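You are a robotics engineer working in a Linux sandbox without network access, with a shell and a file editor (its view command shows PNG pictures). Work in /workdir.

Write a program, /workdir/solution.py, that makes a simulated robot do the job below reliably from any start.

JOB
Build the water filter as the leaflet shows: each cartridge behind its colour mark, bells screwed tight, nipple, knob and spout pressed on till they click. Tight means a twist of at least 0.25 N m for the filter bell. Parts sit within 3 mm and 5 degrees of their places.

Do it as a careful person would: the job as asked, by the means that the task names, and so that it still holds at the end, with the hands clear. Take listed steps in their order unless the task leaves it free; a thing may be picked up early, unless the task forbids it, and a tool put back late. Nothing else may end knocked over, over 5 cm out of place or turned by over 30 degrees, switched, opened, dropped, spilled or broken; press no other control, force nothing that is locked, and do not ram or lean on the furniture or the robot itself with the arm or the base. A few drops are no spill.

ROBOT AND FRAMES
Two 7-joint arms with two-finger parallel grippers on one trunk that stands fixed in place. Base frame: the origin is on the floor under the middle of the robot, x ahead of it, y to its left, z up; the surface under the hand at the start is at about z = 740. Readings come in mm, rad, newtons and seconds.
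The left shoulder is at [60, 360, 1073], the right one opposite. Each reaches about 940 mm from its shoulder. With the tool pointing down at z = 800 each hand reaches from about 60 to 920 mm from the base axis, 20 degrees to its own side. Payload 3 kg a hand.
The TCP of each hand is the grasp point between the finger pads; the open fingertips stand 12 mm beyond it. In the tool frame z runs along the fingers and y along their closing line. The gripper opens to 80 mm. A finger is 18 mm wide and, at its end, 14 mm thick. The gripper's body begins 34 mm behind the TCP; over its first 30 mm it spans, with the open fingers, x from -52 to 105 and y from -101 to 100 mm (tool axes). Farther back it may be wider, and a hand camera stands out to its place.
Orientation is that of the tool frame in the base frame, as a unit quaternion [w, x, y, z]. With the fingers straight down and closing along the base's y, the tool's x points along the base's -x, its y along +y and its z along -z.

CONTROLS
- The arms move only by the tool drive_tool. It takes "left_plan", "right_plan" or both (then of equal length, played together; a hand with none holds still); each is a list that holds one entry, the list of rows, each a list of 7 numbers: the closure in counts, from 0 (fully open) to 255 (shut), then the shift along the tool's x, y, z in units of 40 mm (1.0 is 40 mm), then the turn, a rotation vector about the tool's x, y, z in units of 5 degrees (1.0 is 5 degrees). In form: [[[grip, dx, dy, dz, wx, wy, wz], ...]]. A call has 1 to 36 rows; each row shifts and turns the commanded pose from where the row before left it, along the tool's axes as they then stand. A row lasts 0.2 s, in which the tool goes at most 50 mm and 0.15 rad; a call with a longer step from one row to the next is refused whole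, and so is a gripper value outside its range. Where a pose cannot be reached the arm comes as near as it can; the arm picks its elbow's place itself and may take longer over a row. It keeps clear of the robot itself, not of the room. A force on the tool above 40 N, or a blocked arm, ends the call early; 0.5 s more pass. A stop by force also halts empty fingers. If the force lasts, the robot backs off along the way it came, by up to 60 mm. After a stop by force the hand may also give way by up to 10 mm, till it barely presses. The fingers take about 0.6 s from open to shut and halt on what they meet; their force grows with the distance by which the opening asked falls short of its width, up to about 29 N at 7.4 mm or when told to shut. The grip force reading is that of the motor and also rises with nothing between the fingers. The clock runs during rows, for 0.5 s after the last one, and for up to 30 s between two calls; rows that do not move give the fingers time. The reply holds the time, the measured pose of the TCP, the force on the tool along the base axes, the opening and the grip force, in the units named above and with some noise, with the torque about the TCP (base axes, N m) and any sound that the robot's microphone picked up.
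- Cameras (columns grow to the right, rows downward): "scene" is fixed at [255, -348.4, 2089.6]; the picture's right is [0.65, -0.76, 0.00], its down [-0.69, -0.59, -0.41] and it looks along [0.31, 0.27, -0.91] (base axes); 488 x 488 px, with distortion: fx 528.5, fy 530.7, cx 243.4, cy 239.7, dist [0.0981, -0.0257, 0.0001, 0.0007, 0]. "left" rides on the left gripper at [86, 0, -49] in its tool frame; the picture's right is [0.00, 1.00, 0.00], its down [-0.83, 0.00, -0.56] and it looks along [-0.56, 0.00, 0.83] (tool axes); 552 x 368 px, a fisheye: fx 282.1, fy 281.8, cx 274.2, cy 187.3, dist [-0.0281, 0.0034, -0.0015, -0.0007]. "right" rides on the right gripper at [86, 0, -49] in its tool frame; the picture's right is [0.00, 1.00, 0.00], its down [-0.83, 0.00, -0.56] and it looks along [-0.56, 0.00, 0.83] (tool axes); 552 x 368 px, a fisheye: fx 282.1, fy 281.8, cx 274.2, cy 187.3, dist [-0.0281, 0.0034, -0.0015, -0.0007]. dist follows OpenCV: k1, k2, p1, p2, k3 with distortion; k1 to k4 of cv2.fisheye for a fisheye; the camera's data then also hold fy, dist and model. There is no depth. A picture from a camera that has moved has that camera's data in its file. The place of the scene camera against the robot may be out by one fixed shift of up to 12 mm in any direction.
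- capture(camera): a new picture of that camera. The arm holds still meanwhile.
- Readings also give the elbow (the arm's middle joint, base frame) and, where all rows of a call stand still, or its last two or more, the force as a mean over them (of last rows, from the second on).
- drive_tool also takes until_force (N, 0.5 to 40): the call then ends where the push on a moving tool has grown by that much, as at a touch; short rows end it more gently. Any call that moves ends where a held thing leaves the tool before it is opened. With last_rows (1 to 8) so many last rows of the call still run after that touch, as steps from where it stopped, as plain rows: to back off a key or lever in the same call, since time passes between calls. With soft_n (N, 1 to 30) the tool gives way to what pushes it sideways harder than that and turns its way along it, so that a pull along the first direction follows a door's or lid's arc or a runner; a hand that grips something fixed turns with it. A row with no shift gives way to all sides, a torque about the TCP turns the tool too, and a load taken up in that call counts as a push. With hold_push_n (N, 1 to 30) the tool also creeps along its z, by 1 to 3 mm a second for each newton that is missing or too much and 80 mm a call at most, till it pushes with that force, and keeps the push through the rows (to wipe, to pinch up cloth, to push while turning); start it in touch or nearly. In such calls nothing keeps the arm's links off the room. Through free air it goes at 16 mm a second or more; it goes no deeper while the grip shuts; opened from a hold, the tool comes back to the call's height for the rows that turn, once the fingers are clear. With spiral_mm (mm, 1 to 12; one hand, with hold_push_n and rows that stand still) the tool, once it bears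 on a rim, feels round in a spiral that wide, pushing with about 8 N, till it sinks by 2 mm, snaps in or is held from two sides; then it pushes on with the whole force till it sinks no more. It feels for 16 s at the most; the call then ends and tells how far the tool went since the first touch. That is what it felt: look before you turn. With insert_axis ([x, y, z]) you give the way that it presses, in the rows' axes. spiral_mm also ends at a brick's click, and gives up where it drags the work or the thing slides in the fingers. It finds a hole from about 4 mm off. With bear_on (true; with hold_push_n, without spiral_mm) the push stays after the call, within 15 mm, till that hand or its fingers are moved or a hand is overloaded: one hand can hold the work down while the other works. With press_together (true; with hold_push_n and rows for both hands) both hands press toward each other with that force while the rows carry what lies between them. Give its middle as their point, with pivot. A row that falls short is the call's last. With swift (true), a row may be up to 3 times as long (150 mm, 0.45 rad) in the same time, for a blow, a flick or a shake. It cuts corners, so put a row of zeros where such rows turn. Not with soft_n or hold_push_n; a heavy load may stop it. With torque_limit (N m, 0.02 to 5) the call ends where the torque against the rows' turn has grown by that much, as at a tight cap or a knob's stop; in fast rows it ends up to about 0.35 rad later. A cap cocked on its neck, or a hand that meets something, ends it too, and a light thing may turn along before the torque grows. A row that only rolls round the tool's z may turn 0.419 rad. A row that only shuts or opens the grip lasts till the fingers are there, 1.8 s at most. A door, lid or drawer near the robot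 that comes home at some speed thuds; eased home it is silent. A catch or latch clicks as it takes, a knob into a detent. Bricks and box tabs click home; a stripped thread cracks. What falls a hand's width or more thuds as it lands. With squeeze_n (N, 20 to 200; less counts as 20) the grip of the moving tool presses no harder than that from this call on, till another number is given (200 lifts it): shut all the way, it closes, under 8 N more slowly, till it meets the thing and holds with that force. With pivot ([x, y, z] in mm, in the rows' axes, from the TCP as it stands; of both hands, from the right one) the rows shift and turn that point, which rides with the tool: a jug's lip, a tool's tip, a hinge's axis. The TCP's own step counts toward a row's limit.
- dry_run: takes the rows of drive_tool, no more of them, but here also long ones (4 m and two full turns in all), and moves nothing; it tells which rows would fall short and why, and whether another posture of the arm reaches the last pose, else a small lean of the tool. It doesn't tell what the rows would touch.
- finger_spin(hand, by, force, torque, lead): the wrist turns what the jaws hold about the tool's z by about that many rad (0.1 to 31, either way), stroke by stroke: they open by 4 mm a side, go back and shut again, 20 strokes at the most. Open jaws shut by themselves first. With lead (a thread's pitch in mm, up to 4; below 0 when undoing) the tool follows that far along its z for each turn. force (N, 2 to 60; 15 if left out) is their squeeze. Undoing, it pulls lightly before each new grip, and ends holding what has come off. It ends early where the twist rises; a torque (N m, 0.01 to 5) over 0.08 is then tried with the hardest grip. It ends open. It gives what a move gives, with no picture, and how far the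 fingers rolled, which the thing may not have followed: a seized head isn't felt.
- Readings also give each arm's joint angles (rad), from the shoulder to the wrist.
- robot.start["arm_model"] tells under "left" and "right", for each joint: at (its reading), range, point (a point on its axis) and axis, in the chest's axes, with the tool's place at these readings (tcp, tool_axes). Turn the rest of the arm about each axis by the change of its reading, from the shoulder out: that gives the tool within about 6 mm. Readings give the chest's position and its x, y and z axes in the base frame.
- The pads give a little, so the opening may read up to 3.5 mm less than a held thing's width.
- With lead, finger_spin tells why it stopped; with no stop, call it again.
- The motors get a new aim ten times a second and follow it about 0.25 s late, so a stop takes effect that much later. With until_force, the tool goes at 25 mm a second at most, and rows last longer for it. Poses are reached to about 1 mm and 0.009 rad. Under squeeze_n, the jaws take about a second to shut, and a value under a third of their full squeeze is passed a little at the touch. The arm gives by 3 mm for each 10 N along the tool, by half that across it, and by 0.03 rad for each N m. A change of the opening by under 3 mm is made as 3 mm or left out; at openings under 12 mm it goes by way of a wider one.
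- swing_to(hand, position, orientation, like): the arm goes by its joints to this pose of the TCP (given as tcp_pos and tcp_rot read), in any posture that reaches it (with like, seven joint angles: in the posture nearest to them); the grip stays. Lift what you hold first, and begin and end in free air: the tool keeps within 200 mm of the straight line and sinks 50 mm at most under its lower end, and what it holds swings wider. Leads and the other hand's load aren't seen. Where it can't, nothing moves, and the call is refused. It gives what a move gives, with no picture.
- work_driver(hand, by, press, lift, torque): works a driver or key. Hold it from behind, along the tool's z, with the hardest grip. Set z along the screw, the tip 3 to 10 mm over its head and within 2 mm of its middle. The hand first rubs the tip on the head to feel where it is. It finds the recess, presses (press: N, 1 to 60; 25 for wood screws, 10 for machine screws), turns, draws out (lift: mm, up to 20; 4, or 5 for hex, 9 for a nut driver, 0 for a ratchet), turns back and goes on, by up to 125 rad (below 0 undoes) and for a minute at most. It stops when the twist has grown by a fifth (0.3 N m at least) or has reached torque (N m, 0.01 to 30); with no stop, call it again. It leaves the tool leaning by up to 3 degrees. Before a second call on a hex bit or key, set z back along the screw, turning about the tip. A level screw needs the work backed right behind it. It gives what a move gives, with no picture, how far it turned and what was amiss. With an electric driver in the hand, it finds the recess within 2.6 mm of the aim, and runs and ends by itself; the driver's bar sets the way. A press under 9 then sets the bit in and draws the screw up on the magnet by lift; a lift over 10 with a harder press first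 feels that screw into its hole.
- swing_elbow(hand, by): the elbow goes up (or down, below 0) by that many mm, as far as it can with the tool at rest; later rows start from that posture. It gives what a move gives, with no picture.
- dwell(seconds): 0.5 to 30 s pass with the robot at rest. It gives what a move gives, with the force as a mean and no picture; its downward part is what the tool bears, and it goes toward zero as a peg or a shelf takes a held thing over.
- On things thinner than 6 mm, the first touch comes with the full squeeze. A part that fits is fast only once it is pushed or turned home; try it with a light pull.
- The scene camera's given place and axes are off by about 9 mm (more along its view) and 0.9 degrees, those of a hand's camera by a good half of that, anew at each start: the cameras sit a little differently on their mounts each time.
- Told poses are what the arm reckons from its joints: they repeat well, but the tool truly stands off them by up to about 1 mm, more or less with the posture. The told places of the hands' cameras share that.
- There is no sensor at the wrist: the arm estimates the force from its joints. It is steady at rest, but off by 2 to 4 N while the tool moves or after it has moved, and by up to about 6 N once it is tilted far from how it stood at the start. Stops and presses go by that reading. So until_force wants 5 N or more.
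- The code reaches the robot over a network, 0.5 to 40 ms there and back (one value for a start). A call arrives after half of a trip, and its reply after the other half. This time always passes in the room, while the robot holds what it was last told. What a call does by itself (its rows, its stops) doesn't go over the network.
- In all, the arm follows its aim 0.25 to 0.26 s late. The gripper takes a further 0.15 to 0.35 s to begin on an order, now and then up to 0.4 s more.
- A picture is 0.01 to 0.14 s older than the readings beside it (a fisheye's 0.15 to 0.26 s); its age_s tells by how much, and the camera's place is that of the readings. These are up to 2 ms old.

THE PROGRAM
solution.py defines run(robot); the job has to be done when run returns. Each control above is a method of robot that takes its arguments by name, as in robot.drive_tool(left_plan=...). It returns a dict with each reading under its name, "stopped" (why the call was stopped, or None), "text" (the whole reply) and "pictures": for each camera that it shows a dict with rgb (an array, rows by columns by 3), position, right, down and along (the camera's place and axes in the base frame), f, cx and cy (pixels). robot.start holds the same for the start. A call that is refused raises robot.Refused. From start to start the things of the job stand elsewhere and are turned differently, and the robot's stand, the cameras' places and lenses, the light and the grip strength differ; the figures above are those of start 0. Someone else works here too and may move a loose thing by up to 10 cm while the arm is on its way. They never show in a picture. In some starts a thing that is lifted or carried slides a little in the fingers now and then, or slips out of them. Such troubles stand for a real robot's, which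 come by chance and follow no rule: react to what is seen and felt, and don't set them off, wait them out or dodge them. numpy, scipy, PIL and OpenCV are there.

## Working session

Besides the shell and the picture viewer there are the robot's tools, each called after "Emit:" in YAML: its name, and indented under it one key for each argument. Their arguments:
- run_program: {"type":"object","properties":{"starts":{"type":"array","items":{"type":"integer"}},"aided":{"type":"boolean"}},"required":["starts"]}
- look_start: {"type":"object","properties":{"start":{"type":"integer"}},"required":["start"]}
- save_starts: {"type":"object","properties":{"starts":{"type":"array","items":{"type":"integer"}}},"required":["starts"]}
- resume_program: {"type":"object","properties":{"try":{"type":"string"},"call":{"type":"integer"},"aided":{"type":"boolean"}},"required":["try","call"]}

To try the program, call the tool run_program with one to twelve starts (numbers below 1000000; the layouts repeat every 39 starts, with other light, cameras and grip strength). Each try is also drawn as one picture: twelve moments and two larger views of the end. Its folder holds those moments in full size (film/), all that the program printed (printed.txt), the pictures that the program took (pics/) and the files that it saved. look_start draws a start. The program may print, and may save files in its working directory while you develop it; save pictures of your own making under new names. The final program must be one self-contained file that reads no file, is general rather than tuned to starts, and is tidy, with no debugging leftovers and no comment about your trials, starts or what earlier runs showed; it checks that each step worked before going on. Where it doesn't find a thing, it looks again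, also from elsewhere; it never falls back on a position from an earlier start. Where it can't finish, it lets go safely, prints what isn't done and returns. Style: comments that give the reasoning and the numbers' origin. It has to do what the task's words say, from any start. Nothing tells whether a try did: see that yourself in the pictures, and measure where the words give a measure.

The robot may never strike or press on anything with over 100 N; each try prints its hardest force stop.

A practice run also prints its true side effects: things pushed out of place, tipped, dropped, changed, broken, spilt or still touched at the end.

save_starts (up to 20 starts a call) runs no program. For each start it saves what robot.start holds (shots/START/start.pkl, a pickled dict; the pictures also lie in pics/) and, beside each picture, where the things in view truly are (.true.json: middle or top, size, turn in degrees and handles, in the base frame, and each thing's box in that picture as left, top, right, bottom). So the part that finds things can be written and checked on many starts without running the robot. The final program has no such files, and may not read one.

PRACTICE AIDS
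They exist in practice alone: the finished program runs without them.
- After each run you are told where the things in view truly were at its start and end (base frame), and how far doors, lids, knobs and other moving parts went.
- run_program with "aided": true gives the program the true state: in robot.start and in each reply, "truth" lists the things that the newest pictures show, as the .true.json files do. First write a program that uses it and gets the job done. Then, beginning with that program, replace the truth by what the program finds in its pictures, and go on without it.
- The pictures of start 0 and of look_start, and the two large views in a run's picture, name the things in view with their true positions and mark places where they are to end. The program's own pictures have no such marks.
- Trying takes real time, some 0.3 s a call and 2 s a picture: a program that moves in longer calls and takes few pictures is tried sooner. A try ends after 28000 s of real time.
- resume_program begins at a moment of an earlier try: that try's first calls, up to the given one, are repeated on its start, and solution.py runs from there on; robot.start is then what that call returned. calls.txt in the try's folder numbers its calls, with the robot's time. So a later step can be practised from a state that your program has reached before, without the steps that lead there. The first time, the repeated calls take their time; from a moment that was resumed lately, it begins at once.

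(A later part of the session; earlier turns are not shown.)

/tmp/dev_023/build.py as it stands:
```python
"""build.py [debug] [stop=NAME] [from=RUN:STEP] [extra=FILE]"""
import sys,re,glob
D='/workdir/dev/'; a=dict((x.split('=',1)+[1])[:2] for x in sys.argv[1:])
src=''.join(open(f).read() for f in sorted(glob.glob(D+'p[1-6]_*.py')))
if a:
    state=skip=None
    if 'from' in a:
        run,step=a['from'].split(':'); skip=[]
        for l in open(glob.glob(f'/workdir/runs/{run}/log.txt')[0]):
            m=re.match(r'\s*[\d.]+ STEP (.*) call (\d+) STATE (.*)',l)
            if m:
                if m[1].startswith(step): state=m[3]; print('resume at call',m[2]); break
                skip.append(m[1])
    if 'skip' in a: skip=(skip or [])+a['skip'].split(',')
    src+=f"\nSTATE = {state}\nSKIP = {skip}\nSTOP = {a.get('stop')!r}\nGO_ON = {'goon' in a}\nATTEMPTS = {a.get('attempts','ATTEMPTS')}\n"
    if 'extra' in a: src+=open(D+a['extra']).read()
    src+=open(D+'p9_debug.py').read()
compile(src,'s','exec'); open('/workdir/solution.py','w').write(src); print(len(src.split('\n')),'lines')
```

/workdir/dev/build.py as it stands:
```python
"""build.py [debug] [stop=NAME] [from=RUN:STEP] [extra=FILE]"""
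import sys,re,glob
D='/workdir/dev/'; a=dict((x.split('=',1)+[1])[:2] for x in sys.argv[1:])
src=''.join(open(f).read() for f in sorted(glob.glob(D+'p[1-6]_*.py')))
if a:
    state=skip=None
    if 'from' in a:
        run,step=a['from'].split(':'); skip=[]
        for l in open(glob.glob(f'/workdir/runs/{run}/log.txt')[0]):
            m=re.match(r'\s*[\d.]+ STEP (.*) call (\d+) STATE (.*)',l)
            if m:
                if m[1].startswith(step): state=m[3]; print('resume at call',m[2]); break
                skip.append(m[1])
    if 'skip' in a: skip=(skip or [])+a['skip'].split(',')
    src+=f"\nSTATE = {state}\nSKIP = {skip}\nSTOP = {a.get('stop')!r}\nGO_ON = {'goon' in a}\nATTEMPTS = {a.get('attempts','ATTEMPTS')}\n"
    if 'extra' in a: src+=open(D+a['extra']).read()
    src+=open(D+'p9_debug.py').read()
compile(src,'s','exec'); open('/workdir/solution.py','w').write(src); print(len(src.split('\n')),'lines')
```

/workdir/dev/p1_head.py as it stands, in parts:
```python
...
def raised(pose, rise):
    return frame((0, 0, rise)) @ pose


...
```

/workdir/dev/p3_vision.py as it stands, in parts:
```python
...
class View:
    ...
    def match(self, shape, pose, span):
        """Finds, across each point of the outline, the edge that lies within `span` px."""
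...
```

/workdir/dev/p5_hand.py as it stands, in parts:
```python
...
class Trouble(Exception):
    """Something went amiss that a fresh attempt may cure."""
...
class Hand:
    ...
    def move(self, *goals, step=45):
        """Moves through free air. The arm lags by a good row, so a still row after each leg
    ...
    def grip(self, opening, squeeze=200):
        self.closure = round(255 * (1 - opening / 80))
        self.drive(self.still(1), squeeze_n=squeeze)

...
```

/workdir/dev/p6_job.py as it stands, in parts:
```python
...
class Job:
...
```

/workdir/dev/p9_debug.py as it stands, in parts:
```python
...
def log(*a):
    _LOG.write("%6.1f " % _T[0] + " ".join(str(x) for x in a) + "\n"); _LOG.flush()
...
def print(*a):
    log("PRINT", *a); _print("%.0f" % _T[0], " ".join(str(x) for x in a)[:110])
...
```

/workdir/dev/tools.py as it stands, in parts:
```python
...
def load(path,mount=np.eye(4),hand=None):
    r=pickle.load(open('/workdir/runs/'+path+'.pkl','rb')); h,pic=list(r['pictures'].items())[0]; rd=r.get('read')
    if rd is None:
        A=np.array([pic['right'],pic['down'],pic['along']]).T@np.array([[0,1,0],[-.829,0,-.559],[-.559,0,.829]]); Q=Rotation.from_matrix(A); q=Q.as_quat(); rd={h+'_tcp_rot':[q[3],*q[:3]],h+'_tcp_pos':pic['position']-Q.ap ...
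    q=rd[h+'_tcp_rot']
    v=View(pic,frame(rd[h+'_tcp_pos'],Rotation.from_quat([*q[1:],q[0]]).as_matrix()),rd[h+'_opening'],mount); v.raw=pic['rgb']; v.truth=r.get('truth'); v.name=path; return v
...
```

```bash
cd /workdir; cat dev/f.sh; W=200 dev/f.sh 028_start1050 105 185 | cut -c1-230
```

```text
#!/bin/bash
# f.sh RUN t0 t1 [regex] : compact log
awk -v a=$2 -v b=$3 '$1+0>=a && $1+0<=b' /workdir/runs/$1/log.txt | sed 's/ STATE .*//; s/  */ /g; s/\[ /[/g; s/ \]/]/g; s/ e \[[^]]*\] \[[^]]*\]//; s/stopped in row \([0-9]*\) ([a-z]* hand): the force on the tool changed.*/TOUCH row \1/' | grep -E "${4:-.}" | cut -c1-${W:-200}
 105.2 #62 l [582.7 244.5 828.8] hd-14 tl12 F [1.44, 0.02, -0.92] o 20.4 g 0.0 
 108.7 #63 l [581.4 244. 763.3] hd-14 tl12 F [0.59, -0.35, -0.2] o 20.4 g 0.1 
 111.2 #64 l [581.4 244. 763.3] hd-14 tl12 F [0.41, -0.05, -0.13] o 5.6 g 19.7 
 112.7 #65 l [581.3 244.2 789.] hd-14 tl12 F [0.65, 0.21, -0.83] o 5.6 g 19.1 
 115.9 #66 l [680.3 14.7 935.7] hd-31 tl12 F [0.53, -0.1, -0.84] o 5.6 g 19.2 
 115.9 fit ring v67 sc 0.54 [667.92 -8.43 927.69] lean [0.36 -0.05] yaw -31.4 vs exp [0.03 0.54 3.21] [0.05 -0.05 -0.] | err [-0.07 -0.43 1.69] tilt 3 yaw -119.0
 115.9 fit ring v67 sc 0.81 [670.29 -9.25 927.04] lean [0.83 2.29] yaw -31.4 vs exp [2.49 1.07 2.58] [-2.2 -0.87 -0.] | err [2.32 -1.17 1.04] tilt 3 yaw -119.0
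 115.9 fit base v67 sc 0.82 [665.69 -23.72 740.43] lean [-0. -0.] yaw -86.0 vs exp [-0.06 0.29 0.43] [0. 0. -0.16] | err [0.69 1.28 0.43] tilt 0 yaw -86.0
 119.0 #68 l [701.5 1.5 810.2] hd-31 tl11 F [-0.16, 0.49, -0.84] o 5.6 g 19.2 
 119.0 fit ring v69 sc 0.45 [691.48 -22.24 800.79] lean [-0.05 -0.04] yaw -31.4 vs exp [-0.06 -0.23 0.39] [-0.04 -0. 0.] | err [1.48 -1.24 0.79] tilt 1 yaw -119.0
 119.0 fit ring v69 sc 0.49 [691.13 -21.87 801.19] lean [0.56 -0.96] yaw -31.3 vs exp [-0.55 -0.09 0.78] [0.42 1. 0.] | err [1.15 -0.9 1.19] tilt 1 yaw -119.0
 119.0 fit base v69 sc 0.74 [666.09 -24.03 740.73] lean [-0. -0.] yaw -86.0 vs exp [-0.37 -0.83 0.73] [-0. 0. -0.06] | err [1.09 0.97 0.73] tilt 0 yaw -86.0
 121.8 #70 l [699.7 1.3 802.7] hd-31 tl13 F [-0.35, 0.25, 0.16] o 5.6 g 19.7 
 123.2 #71 l [699.4 1.3 801.8] hd-31 tl13 F [-0.5, 0.83, 2.36] o 5.6 g 19.6 
 124.7 #72 l [699.8 1.8 802.] hd-31 tl12 F [0.15, 1.15, 2.79] o 12.4 g 0.1 
 128.8 #73 l [480.9 380.5 1060.7] hd-0 tl0 F [-0.31, 0.29, -0.82] o 12.4 g 0.0 
 131.7 #74 r [691.3 -23.8 938.7] hd28 tl0 F [-0.27, -0.71, -0.18] o 51.0 g 0.1 
 131.7 fit base v75 sc 0.89 [665.72 -23.65 740.25] lean [-0. -0.] yaw -85.9 vs exp [-0.4 -0.35 0.25] [0. 0. 0.13] | err [0.72 1.35 0.25] tilt 0 yaw -86.0
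 132.5 #76 r [691.2 -23.8 938.7] hd28 tl0 F [-0.75, -0.52, -1.04] o 51.0 g 0.2 
 135.8 #77 r [689.9 -21.5 938.7] hd118 tl0 F [-1.12, -0.59, 0.25] o 51.0 g 0.0 
 137.3 #78 r [690.1 -22.2 813.9] hd118 tl0 F [-0.11, -0.6, -0.06] o 51.0 g 0.0 
 140.1 #79 r [690.4 -22.1 799.7] hd118 tl0 F [0.1, -0.2, -0.3] o 51.0 g 0.4 ["TOUCH row 11
 141.7 #80 r [690. -22.7 899.9] hd118 tl0 F [-0.49, -1.24, 0.18] o 51.0 g 0.0 
 144.2 #81 r [689.3 -21.9 899.3] hd58 tl0 F [-0.32, -0.95, 0.05] o 51.0 g 0.2 
 145.5 #82 r [690.6 -22.1 814.3] hd58 tl0 F [-0.06, -1.28, -0.12] o 51.0 g 0.0 
 148.7 #83 r [690.9 -22.3 798.1] hd58 tl0 F [2.6, -1.3, 2.3] o 51.2 g 0.8 ["TOUCH row 13
 150.2 #84 r [689.2 -21.8 897.7] hd58 tl0 F [0.34, -0.79, -0.08] o 51.0 g 0.1 
 152.7 #85 r [689.7 -22.5 897.7] hd-2 tl0 F [0.1, -1.2, -1.19] o 51.0 g 0.1 
 154.0 #86 r [689.8 -21.5 813.6] hd-2 tl0 F [-0.15, -0.43, -1.04] o 51.0 g 0.1 
 156.9 #87 r [689.6 -21.6 797.7] hd-2 tl0 F [-1.1, -0.5, 2.2] o 51.0 g 0.1 ["TOUCH row 12
 158.4 #88 r [689.3 -21.4 897.2] hd-2 tl0 F [-1.09, -0.91, 0.23] o 51.0 g 0.0 
 158.4 PRINT seal ring 2: the ring does not lie flat round the neck
 159.9 #89 r [689.4 -21.6 927.] hd-2 tl0 F [0.06, -1.29, -0.33] o 51.0 g 0.0 
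 163.2 #90 r [480. -380.3 1060.] hd-0 tl0 F [-1.06, -1.22, 0.27] o 51.0 g 0.0 
 164.3 #91 l [481.4 379.6 1060.8] hd-0 tl0 F [0.33, -1.78, -0.82] o 20.4 g 0.0 
 167.6 #92 l [689.5 -22.6 940.1] hd-6 tl0 F [0.45, -1.42, -1.87] o 20.4 g 0.1 
 167.6 fit base v93 sc 0.91 [665.82 -24.04 740.73] lean [-0. -0.] yaw -85.9 vs exp [0.39 0.07 0.73] [0. -0. 0.] | err [0.82 0.96 0.73] tilt 0 yaw -86.0
 167.6 fit ring v93 sc 0.95 [689.96 -22.36 779.91] lean [3.41 -0.23] yaw -175.9 vs exp [-0.2 0.06 5.91] [-0.48 -3.39 0.] | err [1.08 0.63 -0.09] tilt 11 yaw -121.0
 171.1 #94 l [481.9 380. 1062.4] hd-0 tl0 F [1.81, -0.04, -0.39] o 20.4 g 0.0 
 174.0 #95 r [690.6 -21.7 940.7] hd28 tl0 F [-0.34, -0.39, -0.35] o 51.0 g 0.1 
 174.0 fit base v96 sc 0.90 [665.08 -23.83 740.13] lean [-0. -0.] yaw -85.4 vs exp [-0.17 0.46 0.13] [0. 0. -0.49] | err [0.08 1.17 0.13] tilt 0 yaw -86.0
 174.8 #97 r [690.7 -22. 940.9] hd28 tl0 F [-1.03, -0.85, -1.13] o 51.0 g 0.0 
 178.1 #98 r [689.4 -22.6 940.4] hd118 tl0 F [0.05, -0.97, -0.49] o 51.0 g 0.1 
 179.6 #99 r [689. -21.7 814.2] hd118 tl0 F [-0.25, -0.85, -1.56] o 51.0 g 0.0 
 183.3 #100 r [689.1 -21. 790.6] hd118 tl0 F [-2.05, -1.72, 4.56] o 51.2 g 0.4 
 184.8 #101 r [688.8 -21.9 888.1] hd118 tl0 F [0.13, -0.89, -0.45] o 51.0 g 0.1 
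```

```bash
cd /workdir; W=200 dev/f.sh 028_start1050 184 200 | cut -c1-230; cat dev/show.py | head -40; python3 dev/show.py 028_start1050 69 93 sc=2 "box=(280,200)" cols=2
```

```text
 184.8 #101 r [688.8 -21.9 888.1] hd118 tl0 F [0.13, -0.89, -0.45] o 51.0 g 0.1 
 186.2 #102 r [688.4 -21.9 913.] hd118 tl0 F [0.94, -0.61, 0.58] o 51.0 g 0.1 
 189.3 #103 r [689.4 -21.9 940.2] hd53 tl0 F [-0.64, 0.04, -0.7] o 51.0 g 0.0 
 189.3 fit base v104 sc 0.88 [665.18 -23.61 739.81] lean [-0. -0.] yaw -85.8 vs exp [-0.21 0.12 -0.19] [0. -0. -0.44] | err [0.18 1.39 -0.19] tilt 0 yaw -86.0
 189.3 fit ring v104 sc 0.95 [688.88 -21.74 774.59] lean [-0.08 -0.05] yaw -175.8 vs exp [0.22 -0.14 0.59] [-0.04 0.09 0.] | err [-0.12 1.26 0.59] tilt 0 yaw -123.0
 189.3 STEP seal ring 1 call 104
 192.5 #105 r [480.5 -380.4 1059.6] hd0 tl0 F [-0.89, -1.13, -0.19] o 51.0 g 0.2 
 194.1 #106 l [544.3 296. 1059.9] hd0 tl0 F [1.18, -1.21, -1.78] o 20.4 g 0.0 
 194.1 fit ring v107 sc 0.74 [594.01 304.92 752.01] lean [-0. -0.] yaw -85.8 vs exp [0.25 -1.75 0.01] [0. 0. -0.] | err [0.01 0.92 0.01] tilt 0 yaw -102.0
 195.3 #108 l [544.3 296. 1059.9] hd0 tl0 F [0.99, -0.95, -1.94] o 20.4 g 0.0 
 197.6 #109 l [589.1 278.7 844.2] hd-9 tl12 F [0.97, -0.19, -0.22] o 20.4 g 0.1 
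 197.6 fit ring v110 sc 0.50 [595.55 305.47 752.01] lean [0. 0.] yaw -8.8 vs exp [0.01 0.55 0.] [-0. 0. 0.] | err [1.55 1.47 0.01] tilt 0 yaw -102.0
 198.8 #111 l [589.6 278.3 829.2] hd-9 tl12 F [0.98, 0.35, -0.31] o 20.4 g 0.1 
"""show.py RUN [n ...|a-b] : overlays of the fits in these views"""
import sys; sys.path.insert(0,'/workdir/dev')
from tools import *
import glob
def dbg(run): return pickle.load(open(glob.glob(f'/workdir/runs/{run}/debug.pkl')[0],'rb'))
def mk(s): return Shape([Drum(*d) for d in s[0]],[],s[1],s[2])
def view(D,n,mount=None):
    d=D['views'][n]; pic=dict(d['pic']); pic['rgb']=cv2.imdecode(pic['rgb'],1); v=View(pic,d['tool'],d['opening'],d['mount'] if mount is None else mount); v.raw=pic['rgb']; v.truth=d['truth']; v.n=n; return v
def overlay(D,n,sc,box=None,only=None):
    v=view(D,n); im=(255*(v.raw[:,:,::-1]/255.)**.7).astype(np.uint8); im=cv2.resize(im,None,fx=sc,fy=sc,interpolation=cv2.INTER_CUBIC); c=None
    for f in D['fits']:
        if f['n']!=n: continue
        v.in_front=[(mk(s),p) for s,p in f['front']]; P=v.outline(mk(f['shape']),f['pose'])[0]; W=apply(f['pose'],P); W=W[v.usable[v.pixels(W)]>0]; uv=(v.project(W)+.5)*sc-.5
        if f['name']!='base' and len(uv): c=(uv.min(0)+uv.max(0))/2
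        for u,w in uv: cv2.circle(im,(int(round(u*8)),int(round(w*8))),5,(0,255,0) if f['name']=='base' else (0,0,255),-1,cv2.LINE_AA,3)
    if box: im=cv2.getRectSubPix(im,box,tuple(float(int(x)) for x in (c if c is not None else np.array(im.shape[1::-1])/2)))
    im=np.ascontiguousarray(im[::-1,::-1]); cv2.putText(im,str(n),(5,20),0,.7,(255,0,255),2); return im
if __name__=='__main__':
    o=dict(a.split('=') for a in sys.argv[1:] if '=' in a); ims=[]
    for a in sys.argv[1:]:
        if '=' in a: continue
        if 'start' in a: D=dbg(a); continue
        lo,hi=(map(int,a.split('-')) if '-' in a else (int(a),int(a)))
        ims+=[overlay(D,n,float(o.get('sc',.9)),eval(o['box']) if 'box' in o else None) for n in D['views'] if lo<=n<=hi]
    grid(ims,int(o.get('cols',3)))
```

```bash
cd /workdir; cat > dev/t_seat.py <<'E'
import sys,glob,re,collections
for pre in sys.argv[1:]:
  for f in sorted(glob.glob(f'/workdir/runs/{pre}_*/log.txt')):
    step=None; out=collections.defaultdict(list)
    L=open(f).read().split('\n')
    for i,l in enumerate(L):
        m=re.match(r'\s*[\d.]+ STEP (.*) call',l)
        if m: step=m[1]
        if step and step.startswith('seal'):
            m=re.match(r'\s*[\d.]+\s+#\d+ ([lr]) \[\s*(\S+)\s+(\S+)\s+(\S+)\s*\] hd(\S+) tl(\S+).* o (\S+) g',l)
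            if m and 49<float(m[7])<54 and float(m[4])<806: out[step].append('%s%.0f%s'%(m[1],float(m[4]),'T' if 'stopped' in l else ''))
    print(f.split('/')[-2], {k[-1]:' '.join(v) for k,v in out.items()})
E
python3 dev/t_seat.py 023 027 028
```

```text
023_start39 {'3': 'r791', '2': 'r800T r799T r797T r791', '1': 'l790'}
023_start40 {'3': 'r790', '2': 'r790', '1': 'l790'}
023_start41 {'3': 'r800T r790', '2': 'l790', '1': 'l792T l802T l790'}
023_start42 {'3': 'r790T', '2': 'r790', '1': 'l790'}
023_start46 {'3': 'r790T', '2': 'l790', '1': 'l790'}
023_start47 {'3': 'r790', '2': 'l790', '1': 'l790'}
023_start48 {'3': 'r791T', '2': 'r791', '1': 'l790'}
023_start49 {'3': 'r790', '2': 'r791', '1': 'r802T r791'}
023_start50 {'3': 'r790', '2': 'r790', '1': 'l801T l801T l791T'}
023_start51 {'3': 'r790', '2': 'r790', '1': 'l790'}
023_start52 {'3': 'r790', '2': 'l791', '1': 'l790'}
023_start53 {'3': 'r790T', '2': 'r796T r790', '1': 'l790'}
027_start1029 {'3': 'r790', '2': 'r790', '1': 'l790'}
027_start1030 {'3': 'r790', '2': 'r790', '1': 'l791'}
027_start1031 {'3': 'r790', '2': 'l790', '1': 'l790'}
027_start1032 {'3': 'r791', '2': 'l791', '1': 'l800T l790'}
027_start1033 {'3': 'r790', '2': 'r790', '1': 'l790'}
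027_start1034 {'3': 'r789', '2': 'r789', '1': 'l792T l797T l790'}
027_start1035 {'3': 'r790', '2': 'l790', '1': 'l799T l798T l790'}
027_start1036 {'3': 'r793', '2': 'r791', '1': 'r800T r791T'}
027_start1037 {'3': 'r796T r790', '2': 'l791', '1': 'l791'}
027_start1038 {'3': 'r790', '2': 'r790', '1': 'l790'}
027_start1039 {'3': 'r791', '2': 'r790', '1': 'l791'}
027_start1040 {'3': 'r791T', '2': 'r791', '1': 'l791'}
028_start1041 {'3': 'r790', '2': 'l802T l798T l789', '1': 'l789'}
028_start1042 {'3': 'r790', '2': 'r790', '1': 'l790'}
028_start1043 {'3': 'r790', '2': 'l790', '1': 'l790'}
028_start1044 {'3': 'r790', '2': 'r790', '1': 'l790'}
028_start1045 {'3': 'r791', '2': 'l790', '1': 'l790'}
028_start1046 {'3': 'r790', '2': 'r801T r790', '1': 'r790'}
028_start1047 {'3': 'r791', '2': 'l801T l800T l791', '1': 'l790'}
028_start1048 {'3': 'r791', '2': 'r790', '1': 'l791'}
028_start1049 {'3': 'r790', '2': 'l790', '1': 'l790'}
028_start1050 {'3': 'r790', '2': 'r800T r798T r798T r791', '1': 'l790'}
028_start1051 {'3': 'r790', '2': 'r790', '1': 'l790'}
028_start1052 {'3': 'r790', '2': 'r790', '1': 'r790'}
```

```bash
cd /workdir; for f in runs/*/log.txt; do grep -H -B1 "held thing left" $f | grep -v PRINT | sed 's/ e \[[^]]*\] \[[^]]*\]//; s/  */ /g' | cut -c1-170; done | head -60; echo; grep -h PRINT runs/0{23,27,28}_*/log.txt | grep -v "filter is built" | cut -c1-140
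```

```text
runs/018_start1/log.txt- 238.3 #162 r [ 761.8 -350.7 855.9] hd26 tl0 F [-1.29, 1.04, -0.59] o 57.1 g 34.6 
runs/018_start1/log.txt: 239.8 #163 r [ 761.8 -350.7 881.2] hd26 tl0 F [0.53, -0.24, -3.81] o 47.1 g 0.0 ['stopped in row 5 (right hand): the held thing left the tool; th
runs/018_start2/log.txt- 244.6 #169 r [ 750.8 -200.5 879.9] hd28 tl3 F [-1.41, 1.38, -0.9] o 57.2 g 33.1 
runs/018_start2/log.txt: 246.1 #170 r [ 751.2 -199.8 1020.8] hd28 tl3 F [-0.1, 0.1, 0.1] o 0.0 g 0.1 ['stopped in row 4 (right hand): the held thing left the tool; the co
runs/023_start53/log.txt- 240.2 #151 l [759.2 179.2 850.1] hd-34 tl0 F [-0.67, -0.7, 1.04] o 34.2 g 37.6 
runs/023_start53/log.txt: 241.6 #152 l [760.3 179.6 998.2] hd-34 tl1 F [-1.5, 0.2, 0.4] o 0.0 g 26.8 ['stopped in row 4 (left hand): the held thing left the tool; the com
runs/027_start1039/log.txt- 410.9 #214 r [ 806.7 -329.4 878.6] hd-23 tl0 F [0.35, -0.84, -1.6] o 57.1 g 36.7 
runs/027_start1039/log.txt: 412.4 #215 r [ 807. -328.9 1010. ] hd-23 tl0 F [-1.2, -1.1, 0.7] o 0.0 g 28.7 ['stopped in row 4 (right hand): the held thing left the tool; t
runs/028_start1049/log.txt- 240.3 #140 l [805.4 238.7 849.7] hd-34 tl0 F [-0.6, -1.06, -1.16] o 35.7 g 30.1 
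runs/028_start1049/log.txt: 241.8 #141 l [805.3 238.7 980.2] hd-34 tl0 F [0.6, -0.2, -0.1] o 0.0 g 22.4 ['stopped in row 4 (left hand): the held thing left the tool; the 
runs/028_start1050/log.txt- 559.6 #264 r [ 769.4 -242.1 853.8] hd10 tl0 F [0.24, -1.09, 0.28] o 57.0 g 38.0 
runs/028_start1050/log.txt: 561.1 #265 r [ 769.2 -242.3 878.9] hd10 tl0 F [0.03, -2.05, -1.0] o 47.0 g 0.1 ['stopped in row 5 (right hand): the held thing left the tool; 

 148.5 PRINT seal ring 2: the ring does not lie flat round the neck
 107.0 PRINT seal ring 2: the seal ring is no longer where it was
 649.0 PRINT knob: the knob is no longer where it was
 726.0 PRINT spout: the spout did not click
 748.1 PRINT spout: the spout does not sit in its place
 153.0 PRINT seal ring 1: the hand met something on its way to the seal ring
 503.4 PRINT setting on bell 3: the left hand fell short of its goal
 241.6 PRINT cartridge 2: the left hand was stopped in row 4 (left hand): the held thing left the tool; the commanded pose is now the measur
 730.6 PRINT spout: the spout is not seen in the fingers
 735.4 PRINT spout: the spout is not seen in the fingers
 737.7 PRINT spout: the spout is not seen in the fingers
 774.2 PRINT spout: the spout did not click
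 814.7 PRINT spout: the spout did not click
 839.2 PRINT spout: the spout does not sit in its place
 839.2 PRINT Not done: spout
 678.0 PRINT knob: the knob is no longer where it was
 412.4 PRINT setting on bell 2: the right hand was stopped in row 4 (right hand): the held thing left the tool; the commanded pose is now th
 241.8 PRINT cartridge 2: the left hand was stopped in row 4 (left hand): the held thing left the tool; the commanded pose is now the measur
 158.4 PRINT seal ring 2: the ring does not lie flat round the neck
 561.1 PRINT setting on bell 3: the right hand was stopped in row 5 (right hand): the held thing left the tool; the commanded pose is now th
```

```bash
cd /workdir; cat > dev/x_drop.py <<'E'

_pick = Job.pick
_DROPPED = set()
def pick(self, hand, part, at, view, pose):
    _pick(self, hand, part, at, view, pose)
    if (part, at) not in _DROPPED:
        _DROPPED.add((part, at))
        hand.move(raised(hand.aim, 4))
        hand.grip(part.width + 7)
        hand.move(raised(hand.aim, 80))
        hand.grip(0)
        raise Trouble("fake drop")
Job.pick = pick
E
python3 dev/build.py debug goon attempts=4 skip=cartridge,setting,screwing extra=x_drop.py
```

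```text
1179 lines
```

Emit:
run_program:
  starts: [1041,1044,1045,1052]
  aided: true

```text
start 1041: the program ran to its end; ended at 470 s after 282 calls; force stops 0; side effects: none; picture: runs/029_start1041/film.png
truly, at the start (base frame, mm): filter base middle [722.0, 75.0, 769.0], turned -94.0 degrees; seal ring middle [662.0, 491.0, 754.0], turned -102.0 degrees; sediment cartridge middle [828.0, 365.0, 792.0], turned -102.0 degrees; seal ring middle [644.0, 404.0, 754.0], turned -102.0 degrees; carbon cartridge middle [810.0, 279.0, 792.0], turned -102.0 degrees; seal ring middle [626.0, 318.0, 754.0], turned -102.0 degrees; ceramic cartridge middle [846.0, 451.0, 792.0], turned -102.0 degrees; filter bell middle [808.0, -151.0, 804.0], turned -94.0 degrees; filter bell middle [802.0, -239.0, 804.0], turned -94.0 degrees; filter bell middle [795.0, -327.0, 804.0], turned -94.0 degrees; hose nipple middle [725.0, 316.0, 770.0], turned -102.0 degrees; swan spout middle [643.0, -280.0, 817.0], turned -4.0 degrees; tap knob middle [632.0, -157.0, 755.0], turned -94.0 degrees; baking tray middle [717.0, -233.0, 749.0], turned -94.0 degrees; aluminium tray middle [740.0, 384.0, 749.0], turned -102.0 degrees
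truly, at the end (base frame, mm): filter base middle [722.0, 75.0, 769.0], turned -94.0 degrees; seal ring middle [745.0, 73.0, 776.0], turned -120.0 degrees; sediment cartridge middle [828.0, 365.0, 792.0], turned -102.0 degrees; seal ring middle [740.0, -13.0, 776.0], turned -116.0 degrees; carbon cartridge middle [810.0, 279.0, 792.0], turned -102.0 degrees; seal ring middle [752.0, 159.0, 776.0], turned -90.0 degrees; ceramic cartridge middle [846.0, 451.0, 792.0], turned -102.0 degrees; filter bell middle [854.0, -223.0, 777.0], turned 99.0 degrees; filter bell middle [863.0, -283.0, 776.0], turned -107.0 degrees; filter bell middle [848.0, -366.0, 776.0], turned -104.0 degrees; hose nipple middle [688.0, 190.0, 800.0], turned -113.0 degrees; swan spout middle [642.0, -31.0, 848.0], turned -94.0 degrees; tap knob middle [676.0, 36.0, 791.0], turned -56.0 degrees; baking tray middle [682.0, -232.0, 749.0], turned -95.0 degrees; aluminium tray middle [740.0, 384.0, 749.0], turned -102.0 degrees
64 seal ring 3: fake drop
136 seal ring 2: fake drop
204 seal ring 1: fake drop
270 nipple: fake drop
340 knob: fake drop
412 spout: fake drop
466 The filter is built.
end 470 s, 282 calls

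start 1044: the program ran to its end; ended at 487 s after 284 calls; force stops 0; side effects: none; picture: runs/029_start1044/film.png
truly, at the start (base frame, mm): filter base middle [636.0, -72.0, 769.0], turned -89.0 degrees; seal ring middle [612.0, 340.0, 754.0], turned -102.0 degrees; sediment cartridge middle [778.0, 215.0, 792.0], turned -102.0 degrees; seal ring middle [594.0, 254.0, 754.0], turned -102.0 degrees; carbon cartridge middle [760.0, 129.0, 792.0], turned -102.0 degrees; seal ring middle [576.0, 168.0, 754.0], turned -102.0 degrees; ceramic cartridge middle [796.0, 301.0, 792.0], turned -102.0 degrees; filter bell middle [748.0, -303.0, 804.0], turned -86.0 degrees; filter bell middle [754.0, -391.0, 804.0], turned -86.0 degrees; filter bell middle [760.0, -478.0, 804.0], turned -86.0 degrees; hose nipple middle [675.0, 166.0, 770.0], turned -102.0 degrees; swan spout middle [603.0, -453.0, 817.0], turned 4.0 degrees; tap knob middle [575.0, -333.0, 755.0], turned -86.0 degrees; baking tray middle [669.0, -396.0, 749.0], turned -86.0 degrees; aluminium tray middle [690.0, 234.0, 749.0], turned -102.0 degrees
truly, at the end (base frame, mm): filter base middle [636.0, -72.0, 769.0], turned -89.0 degrees; seal ring middle [658.0, 15.0, 776.0], turned -129.0 degrees; sediment cartridge middle [778.0, 215.0, 792.0], turned -102.0 degrees; seal ring middle [660.0, -71.0, 776.0], turned -131.0 degrees; carbon cartridge middle [760.0, 129.0, 792.0], turned -102.0 degrees; seal ring middle [662.0, -158.0, 776.0], turned -123.0 degrees; ceramic cartridge middle [796.0, 301.0, 792.0], turned -102.0 degrees; filter bell middle [806.0, -313.0, 776.0], turned -89.0 degrees; filter bell middle [808.0, -412.0, 776.0], turned -92.0 degrees; filter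 bell middle [802.0, -489.0, 777.0], turned -90.0 degrees; hose nipple middle [591.0, 39.0, 800.0], turned -115.0 degrees; swan spout middle [567.0, -186.0, 848.0], turned -89.0 degrees; tap knob middle [594.0, -116.0, 791.0], turned -54.0 degrees; baking tray middle [627.0, -400.0, 749.0], turned -88.0 degrees; aluminium tray middle [690.0, 234.0, 749.0], turned -102.0 degrees
66 seal ring 3: fake drop
145 seal ring 2: fake drop
217 seal ring 1: fake drop
283 nipple: fake drop
354 knob: fake drop
428 spout: fake drop
484 The filter is built.
end 487 s, 284 calls

start 1045: the program ran to its end; ended at 489 s after 280 calls; force stops 0; side effects: none; picture: runs/029_start1045/film.png
truly, at the start (base frame, mm): filter base middle [641.0, 70.0, 769.0], turned -90.0 degrees; seal ring middle [564.0, 497.0, 754.0], turned -88.0 degrees; sediment cartridge middle [756.0, 417.0, 792.0], turned -88.0 degrees; seal ring middle [568.0, 409.0, 754.0], turned -88.0 degrees; carbon cartridge middle [759.0, 329.0, 792.0], turned -88.0 degrees; seal ring middle [571.0, 321.0, 754.0], turned -88.0 degrees; ceramic cartridge middle [752.0, 505.0, 792.0], turned -88.0 degrees; filter bell middle [753.0, -162.0, 804.0], turned -94.0 degrees; filter bell middle [747.0, -250.0, 804.0], turned -94.0 degrees; filter bell middle [741.0, -338.0, 804.0], turned -94.0 degrees; hose nipple middle [668.0, 343.0, 770.0], turned -88.0 degrees; swan spout middle [589.0, -291.0, 817.0], turned -4.0 degrees; tap knob middle [577.0, -168.0, 755.0], turned -94.0 degrees; aluminium tray middle [666.0, 413.0, 749.0], turned -88.0 degrees; baking tray middle [662.0, -244.0, 749.0], turned -94.0 degrees; filter leaflet middle [946.0, 93.0, 873.0], turned -89.0 degrees
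truly, at the end (base frame, mm): filter base middle [641.0, 70.0, 769.0], turned -90.0 degrees; seal ring middle [665.0, 156.0, 776.0], turned -116.0 degrees; sediment cartridge middle [756.0, 417.0, 792.0], turned -88.0 degrees; seal ring middle [664.0, 70.0, 776.0], turned -118.0 degrees; carbon cartridge middle [759.0, 329.0, 792.0], turned -88.0 degrees; seal ring middle [665.0, -15.0, 776.0], turned -124.0 degrees; ceramic cartridge middle [752.0, 505.0, 792.0], turned -88.0 degrees; filter bell middle [753.0, -162.0, 804.0], turned -94.0 degrees; filter bell middle [747.0, -250.0, 804.0], turned -94.0 degrees; filter bell middle [741.0, -338.0, 804.0], turned -94.0 degrees; hose nipple middle [598.0, 182.0, 800.0], turned -105.0 degrees; swan spout middle [569.0, -42.0, 848.0], turned -89.0 degrees; tap knob middle [598.0, 27.0, 791.0], turned -59.0 degrees; aluminium tray middle [666.0, 413.0, 749.0], turned -88.0 degrees; baking tray middle [662.0, -244.0, 749.0], turned -94.0 degrees
68 seal ring 3: fake drop
139 seal ring 2: fake drop
213 seal ring 1: fake drop
281 nipple: fake drop
355 knob: fake drop
436 spout: fake drop
485 The filter is built.
end 489 s, 280 calls

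start 1052: the program ran to its end; ended at 588 s after 336 calls; force stops 0; side effects: none; picture: runs/029_start1052/film.png
truly, at the start (base frame, mm): filter base middle [666.0, -125.0, 769.0], turned -94.0 degrees; seal ring middle [611.0, 297.0, 754.0], turned -97.0 degrees; sediment cartridge middle [787.0, 186.0, 792.0], turned -97.0 degrees; seal ring middle [601.0, 209.0, 754.0], turned -97.0 degrees; carbon cartridge middle [776.0, 99.0, 792.0], turned -97.0 degrees; seal ring middle [590.0, 122.0, 754.0], turned -97.0 degrees; ceramic cartridge middle [798.0, 274.0, 792.0], turned -97.0 degrees; filter bell middle [775.0, -337.0, 804.0], turned -90.0 degrees; filter bell middle [775.0, -425.0, 804.0], turned -90.0 degrees; filter bell middle [775.0, -513.0, 804.0], turned -90.0 degrees; hose nipple middle [689.0, 128.0, 770.0], turned -97.0 degrees; swan spout middle [620.0, -477.0, 817.0], turned 0.0 degrees; tap knob middle [600.0, -355.0, 755.0], turned -90.0 degrees; baking tray middle [690.0, -425.0, 749.0], turned -90.0 degrees
truly, at the end (base frame, mm): filter base middle [666.0, -126.0, 769.0], turned -94.0 degrees; seal ring middle [689.0, -127.0, 776.0], turned -133.0 degrees; sediment cartridge middle [787.0, 186.0, 792.0], turned -97.0 degrees; seal ring middle [696.0, -41.0, 776.0], turned -144.0 degrees; carbon cartridge middle [776.0, 99.0, 792.0], turned -97.0 degrees; seal ring middle [682.0, -213.0, 776.0], turned -134.0 degrees; ceramic cartridge middle [798.0, 274.0, 792.0], turned -97.0 degrees; filter bell middle [775.0, -337.0, 804.0], turned -90.0 degrees; filter bell middle [775.0, -425.0, 804.0], turned -90.0 degrees; filter bell middle [775.0, -513.0, 804.0], turned -90.0 degrees; hose nipple middle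 [631.0, -11.0, 800.0], turned -109.0 degrees; swan spout middle [585.0, -232.0, 848.0], turned -94.0 degrees; tap knob middle [619.0, -165.0, 791.0], turned -61.0 degrees; baking tray middle [690.0, -425.0, 749.0], turned -90.0 degrees; aluminium tray middle [698.0, 197.0, 749.0], turned -97.0 degrees
65 seal ring 3: fake drop
139 seal ring 2: fake drop
212 seal ring 1: fake drop
278 seal ring 1: the ring does not lie flat round the neck
324 seal ring 1: the ring does not lie flat round the neck
384 nipple: fake drop
459 knob: fake drop
530 spout: fake drop
585 The filter is built.
end 588 s, 336 calls
```

```bash
cd /workdir; cat > dev/t_moved.py <<'E'
import sys,pickle,glob,numpy as np
D=pickle.load(open(glob.glob(f'/workdir/runs/{sys.argv[1]}/debug.pkl')[0],'rb'))
for n,v in D['views'].items():
    T=[t for t in v['truth'] if sys.argv[2] in t['name']]
    if T: print(n,v['t'],v['side'],[(np.round(t['centre']).astype(int).tolist(),t['tilt']) for t in T])
E
python3 dev/t_moved.py 029_start1041 bell | awk '$2>300'; W=150 dev/f.sh 029_start1041 315 425 '#|STEP|PRINT'
```

```text
195 313.4 left [([808, -151, 804], 0), ([802, -239, 804], 0), ([795, -327, 804], 0)]
198 317.8 right [([808, -151, 804], 0), ([802, -239, 804], 0), ([795, -327, 804], 0)]
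201 327.0 right [([808, -151, 804], 0), ([802, -239, 804], 0), ([795, -327, 804], 0)]
204 331.7 right [([808, -151, 804], 0), ([802, -239, 804], 0), ([795, -327, 804], 0)]
213 343.5 right [([808, -151, 804], 0), ([802, -239, 804], 0), ([795, -327, 804], 0)]
216 352.8 right [([808, -151, 804], 0), ([802, -239, 804], 0), ([795, -327, 804], 0)]
219 357.7 right [([808, -151, 804], 0), ([802, -239, 804], 0), ([795, -327, 804], 0)]
223 364.1 right [([808, -151, 804], 0), ([802, -239, 804], 0), ([795, -327, 804], 0)]
225 366.9 right [([808, -151, 804], 0), ([802, -239, 804], 0), ([795, -327, 804], 0)]
237 385.9 right [([808, -151, 804], 0), ([802, -239, 804], 0), ([795, -327, 804], 0)]
239 388.9 right [([808, -151, 804], 0), ([802, -239, 804], 0), ([795, -327, 804], 0)]
242 399.4 right [([808, -151, 804], 0), ([802, -239, 804], 0), ([795, -327, 804], 0)]
245 404.2 right [([808, -151, 804], 0), ([802, -239, 804], 0), ([795, -327, 804], 0)]
253 415.3 right [([808, -151, 804], 0), ([802, -239, 804], 0), ([795, -327, 804], 0)]
256 425.6 right [([808, -151, 804], 0), ([802, -239, 804], 0), ([795, -327, 804], 0)]
259 430.3 right [([808, -151, 804], 0), ([802, -239, 804], 0), ([795, -327, 804], 0)]
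263 437.4 right [([854, -223, 777], 99), ([863, -283, 776], 97), ([848, -366, 776], 98)]
265 439.5 right [([854, -223, 777], 99), ([863, -283, 776], 97), ([848, -366, 776], 98)]
268 443.6 left [([854, -223, 777], 99), ([863, -283, 776], 97), ([848, -366, 776], 98)]
281 466.3 right [([854, -223, 777], 99), ([863, -283, 776], 97), ([848, -366, 776], 98)]
 316.1 #196 l [479.2 378.7 1059.5] hd0 tl0 F [-1.38, -0.39, 0.23] o 36.1 g 0.1 
 317.8 #197 r [596.9 -244. 1059.7] hd0 tl0 F [0.62, 0.5, 0.25] o 51.0 g 0.1 
 324.4 #199 r [596.7 -244.5 1059.8] hd0 tl0 F [0.31, 0.87, 0.12] o 48.0 g 0.1 
 327.0 #200 r [631.5 -157.3 841.] hd-16 tl15 F [-0.42, 0.22, -0.59] o 48.0 g 0.0 
 328.2 #202 r [631.6 -157.5 826.3] hd-15 tl15 F [1.28, 2.3, -0.94] o 48.0 g 0.0 
 331.7 #203 r [631.8 -157.2 762.2] hd-15 tl15 F [-0.18, 1.4, -0.19] o 48.0 g 0.0 
 333.3 #205 r [631.7 -157.2 762.2] hd-15 tl15 F [-0.35, 1.29, -0.12] o 26.0 g 33.0 
 334.9 #206 r [631.8 -157.5 786.4] hd-15 tl15 F [0.91, -0.28, -0.11] o 26.0 g 33.0 
 336.0 #207 r [631.9 -157.4 790.5] hd-15 tl15 F [1.12, -0.39, -0.41] o 26.0 g 33.0 
 337.4 #208 r [631.9 -157.4 790.4] hd-15 tl15 F [1.13, -0.36, -0.44] o 33.0 g 0.1 
 338.7 #209 r [631.7 -157.5 870.5] hd-15 tl15 F [-1.51, -1.42, 0.71] o 33.0 g 0.0 
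 339.9 #210 r [631.9 -157.3 870.5] hd-15 tl15 F [-1.97, -1.49, 0.71] o 0.0 g 25.2 
 339.9 PRINT knob: fake drop
 341.4 #211 r [631.8 -157.3 901.3] hd-15 tl15 F [-1.34, -0.51, 0.44] o 0.0 g 26.0 
 343.5 #212 r [527.3 -165. 1060.8] hd-0 tl0 F [-0.38, -0.33, 0.69] o 0.0 g 25.3 
 350.3 #214 r [527.4 -165. 1060.7] hd-0 tl0 F [0.3, -0.04, 0.59] o 47.8 g 0.1 
 352.8 #215 r [630.6 -156.9 841.1] hd-15 tl15 F [-0.52, 0.76, -0.39] o 47.8 g 0.1 
 354.0 #217 r [632.1 -157.4 826.5] hd-16 tl15 F [0.24, 1.49, -1.02] o 47.8 g 0.1 
 357.7 #218 r [632.2 -157.5 761.] hd-16 tl15 F [0.73, -1.03, -0.64] o 47.8 g 0.2 
 359.6 #220 r [632.2 -157.5 761.1] hd-16 tl15 F [0.74, -0.91, -0.66] o 26.0 g 33.4 
 361.1 #221 r [632.8 -157.8 785.9] hd-16 tl15 F [-0.21, 0.29, -0.24] o 26.0 g 32.2 
 364.1 #222 r [640.6 20.5 942.2] hd22 tl15 F [-0.52, 0.66, -1.07] o 26.0 g 32.8 
 366.9 #224 r [674.8 34.4 821.4] hd22 tl15 F [1.32, 1.67, 0.23] o 26.0 g 32.9 
 368.8 #226 r [674.9 35.7 816.] hd22 tl15 F [-1.03, 0.55, 0.93] o 26.0 g 32.9 
 373.1 #227 r [675.4 35.6 798.4] hd22 tl15 F [1.0, -0.6, 3.8] o 26.0 g 32.9 ["TOUCH row 19
 374.4 #228 r [675.5 35.7 798.4] hd22 tl15 F [0.08, -1.09, 6.34] o 26.0 g 33.1 
 375.7 #229 r [675.8 35.9 798.3] hd22 tl15 F [-0.68, -1.79, 9.53] o 26.0 g 32.9 
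 377.0 #230 r [675.8 35.9 798.2] hd22 tl15 F [-2.86, -3.43, 13.2] o 26.0 g 32.9 
 378.3 #231 r [675.8 35.9 798.2] hd22 tl16 F [-4.34, -4.55, 16.6] o 26.0 g 33.4 
 379.6 #232 r [675.8 35.8 796.9] hd22 tl16 F [-6.05, -6.52, 18.89] o 26.0 g 32.4 ['heard: snap']
 380.8 #233 r [675.8 35.8 797.] hd22 tl15 F [-0.1, -2.3, 2.8] o 26.0 g 32.8 
 381.9 #234 r [675.8 35.9 796.9] hd22 tl15 F [-0.26, -1.69, 1.21] o 48.0 g 0.1 
 383.2 #235 r [675.6 35.7 822.3] hd22 tl15 F [-0.83, 0.78, -0.5] o 48.0 g 0.0 
 385.9 #236 r [675.4 34.8 939.9] hd57 tl0 F [-0.38, 0.86, 1.0] o 48.0 g 0.0 
 385.9 STEP spout call 237
 388.9 #238 r [597.7 -244.5 1060.6] hd0 tl0 F [-0.08, -0.49, 0.41] o 48.0 g 0.0 
 395.3 #240 r [597.8 -244.2 1060.5] hd-0 tl0 F [0.12, 1.01, 0.46] o 36.0 g 0.0 
 399.4 #241 r [644.3 -253.1 932.3] hd105 tl2 F [-0.46, -0.44, 1.56] o 36.0 g 0.0 
 400.6 #243 r [644.8 -251.6 916.] hd106 tl3 F [-1.42, -0.55, 0.05] o 36.0 g 0.0 
 404.2 #244 r [643.8 -251.7 850.7] hd106 tl3 F [0.63, 0.85, -0.3] o 36.0 g 0.1 
 405.4 #246 r [644. -251.7 850.8] hd106 tl3 F [0.53, 0.98, 0.12] o 9.4 g 33.3 
 406.9 #247 r [644.2 -252.3 875.9] hd106 tl3 F [1.54, 0.32, -2.27] o 9.4 g 32.9 
 408.0 #248 r [644.3 -251.9 879.9] hd106 tl3 F [0.39, 1.16, -0.79] o 9.4 g 33.0 
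 409.1 #249 r [644.3 -251.9 879.9] hd106 tl3 F [0.33, 1.27, -0.58] o 16.2 g 0.0 
 410.4 #250 r [643.7 -251.9 959.7] hd106 tl3 F [0.27, -0.66, 0.8] o 16.2 g 0.0 
 411.6 #251 r [643.8 -251.8 959.6] hd106 tl3 F [0.47, -0.77, 0.37] o 0.0 g 23.8 
 411.6 PRINT spout: fake drop
 415.3 #252 r [527.1 -164.6 1060.2] hd-0 tl0 F [0.18, 0.59, -0.44] o 0.0 g 23.6 
 421.7 #254 r [527.2 -164.6 1060.1] hd-0 tl0 F [-0.1, 0.57, -0.5] o 36.0 g 0.0 
```

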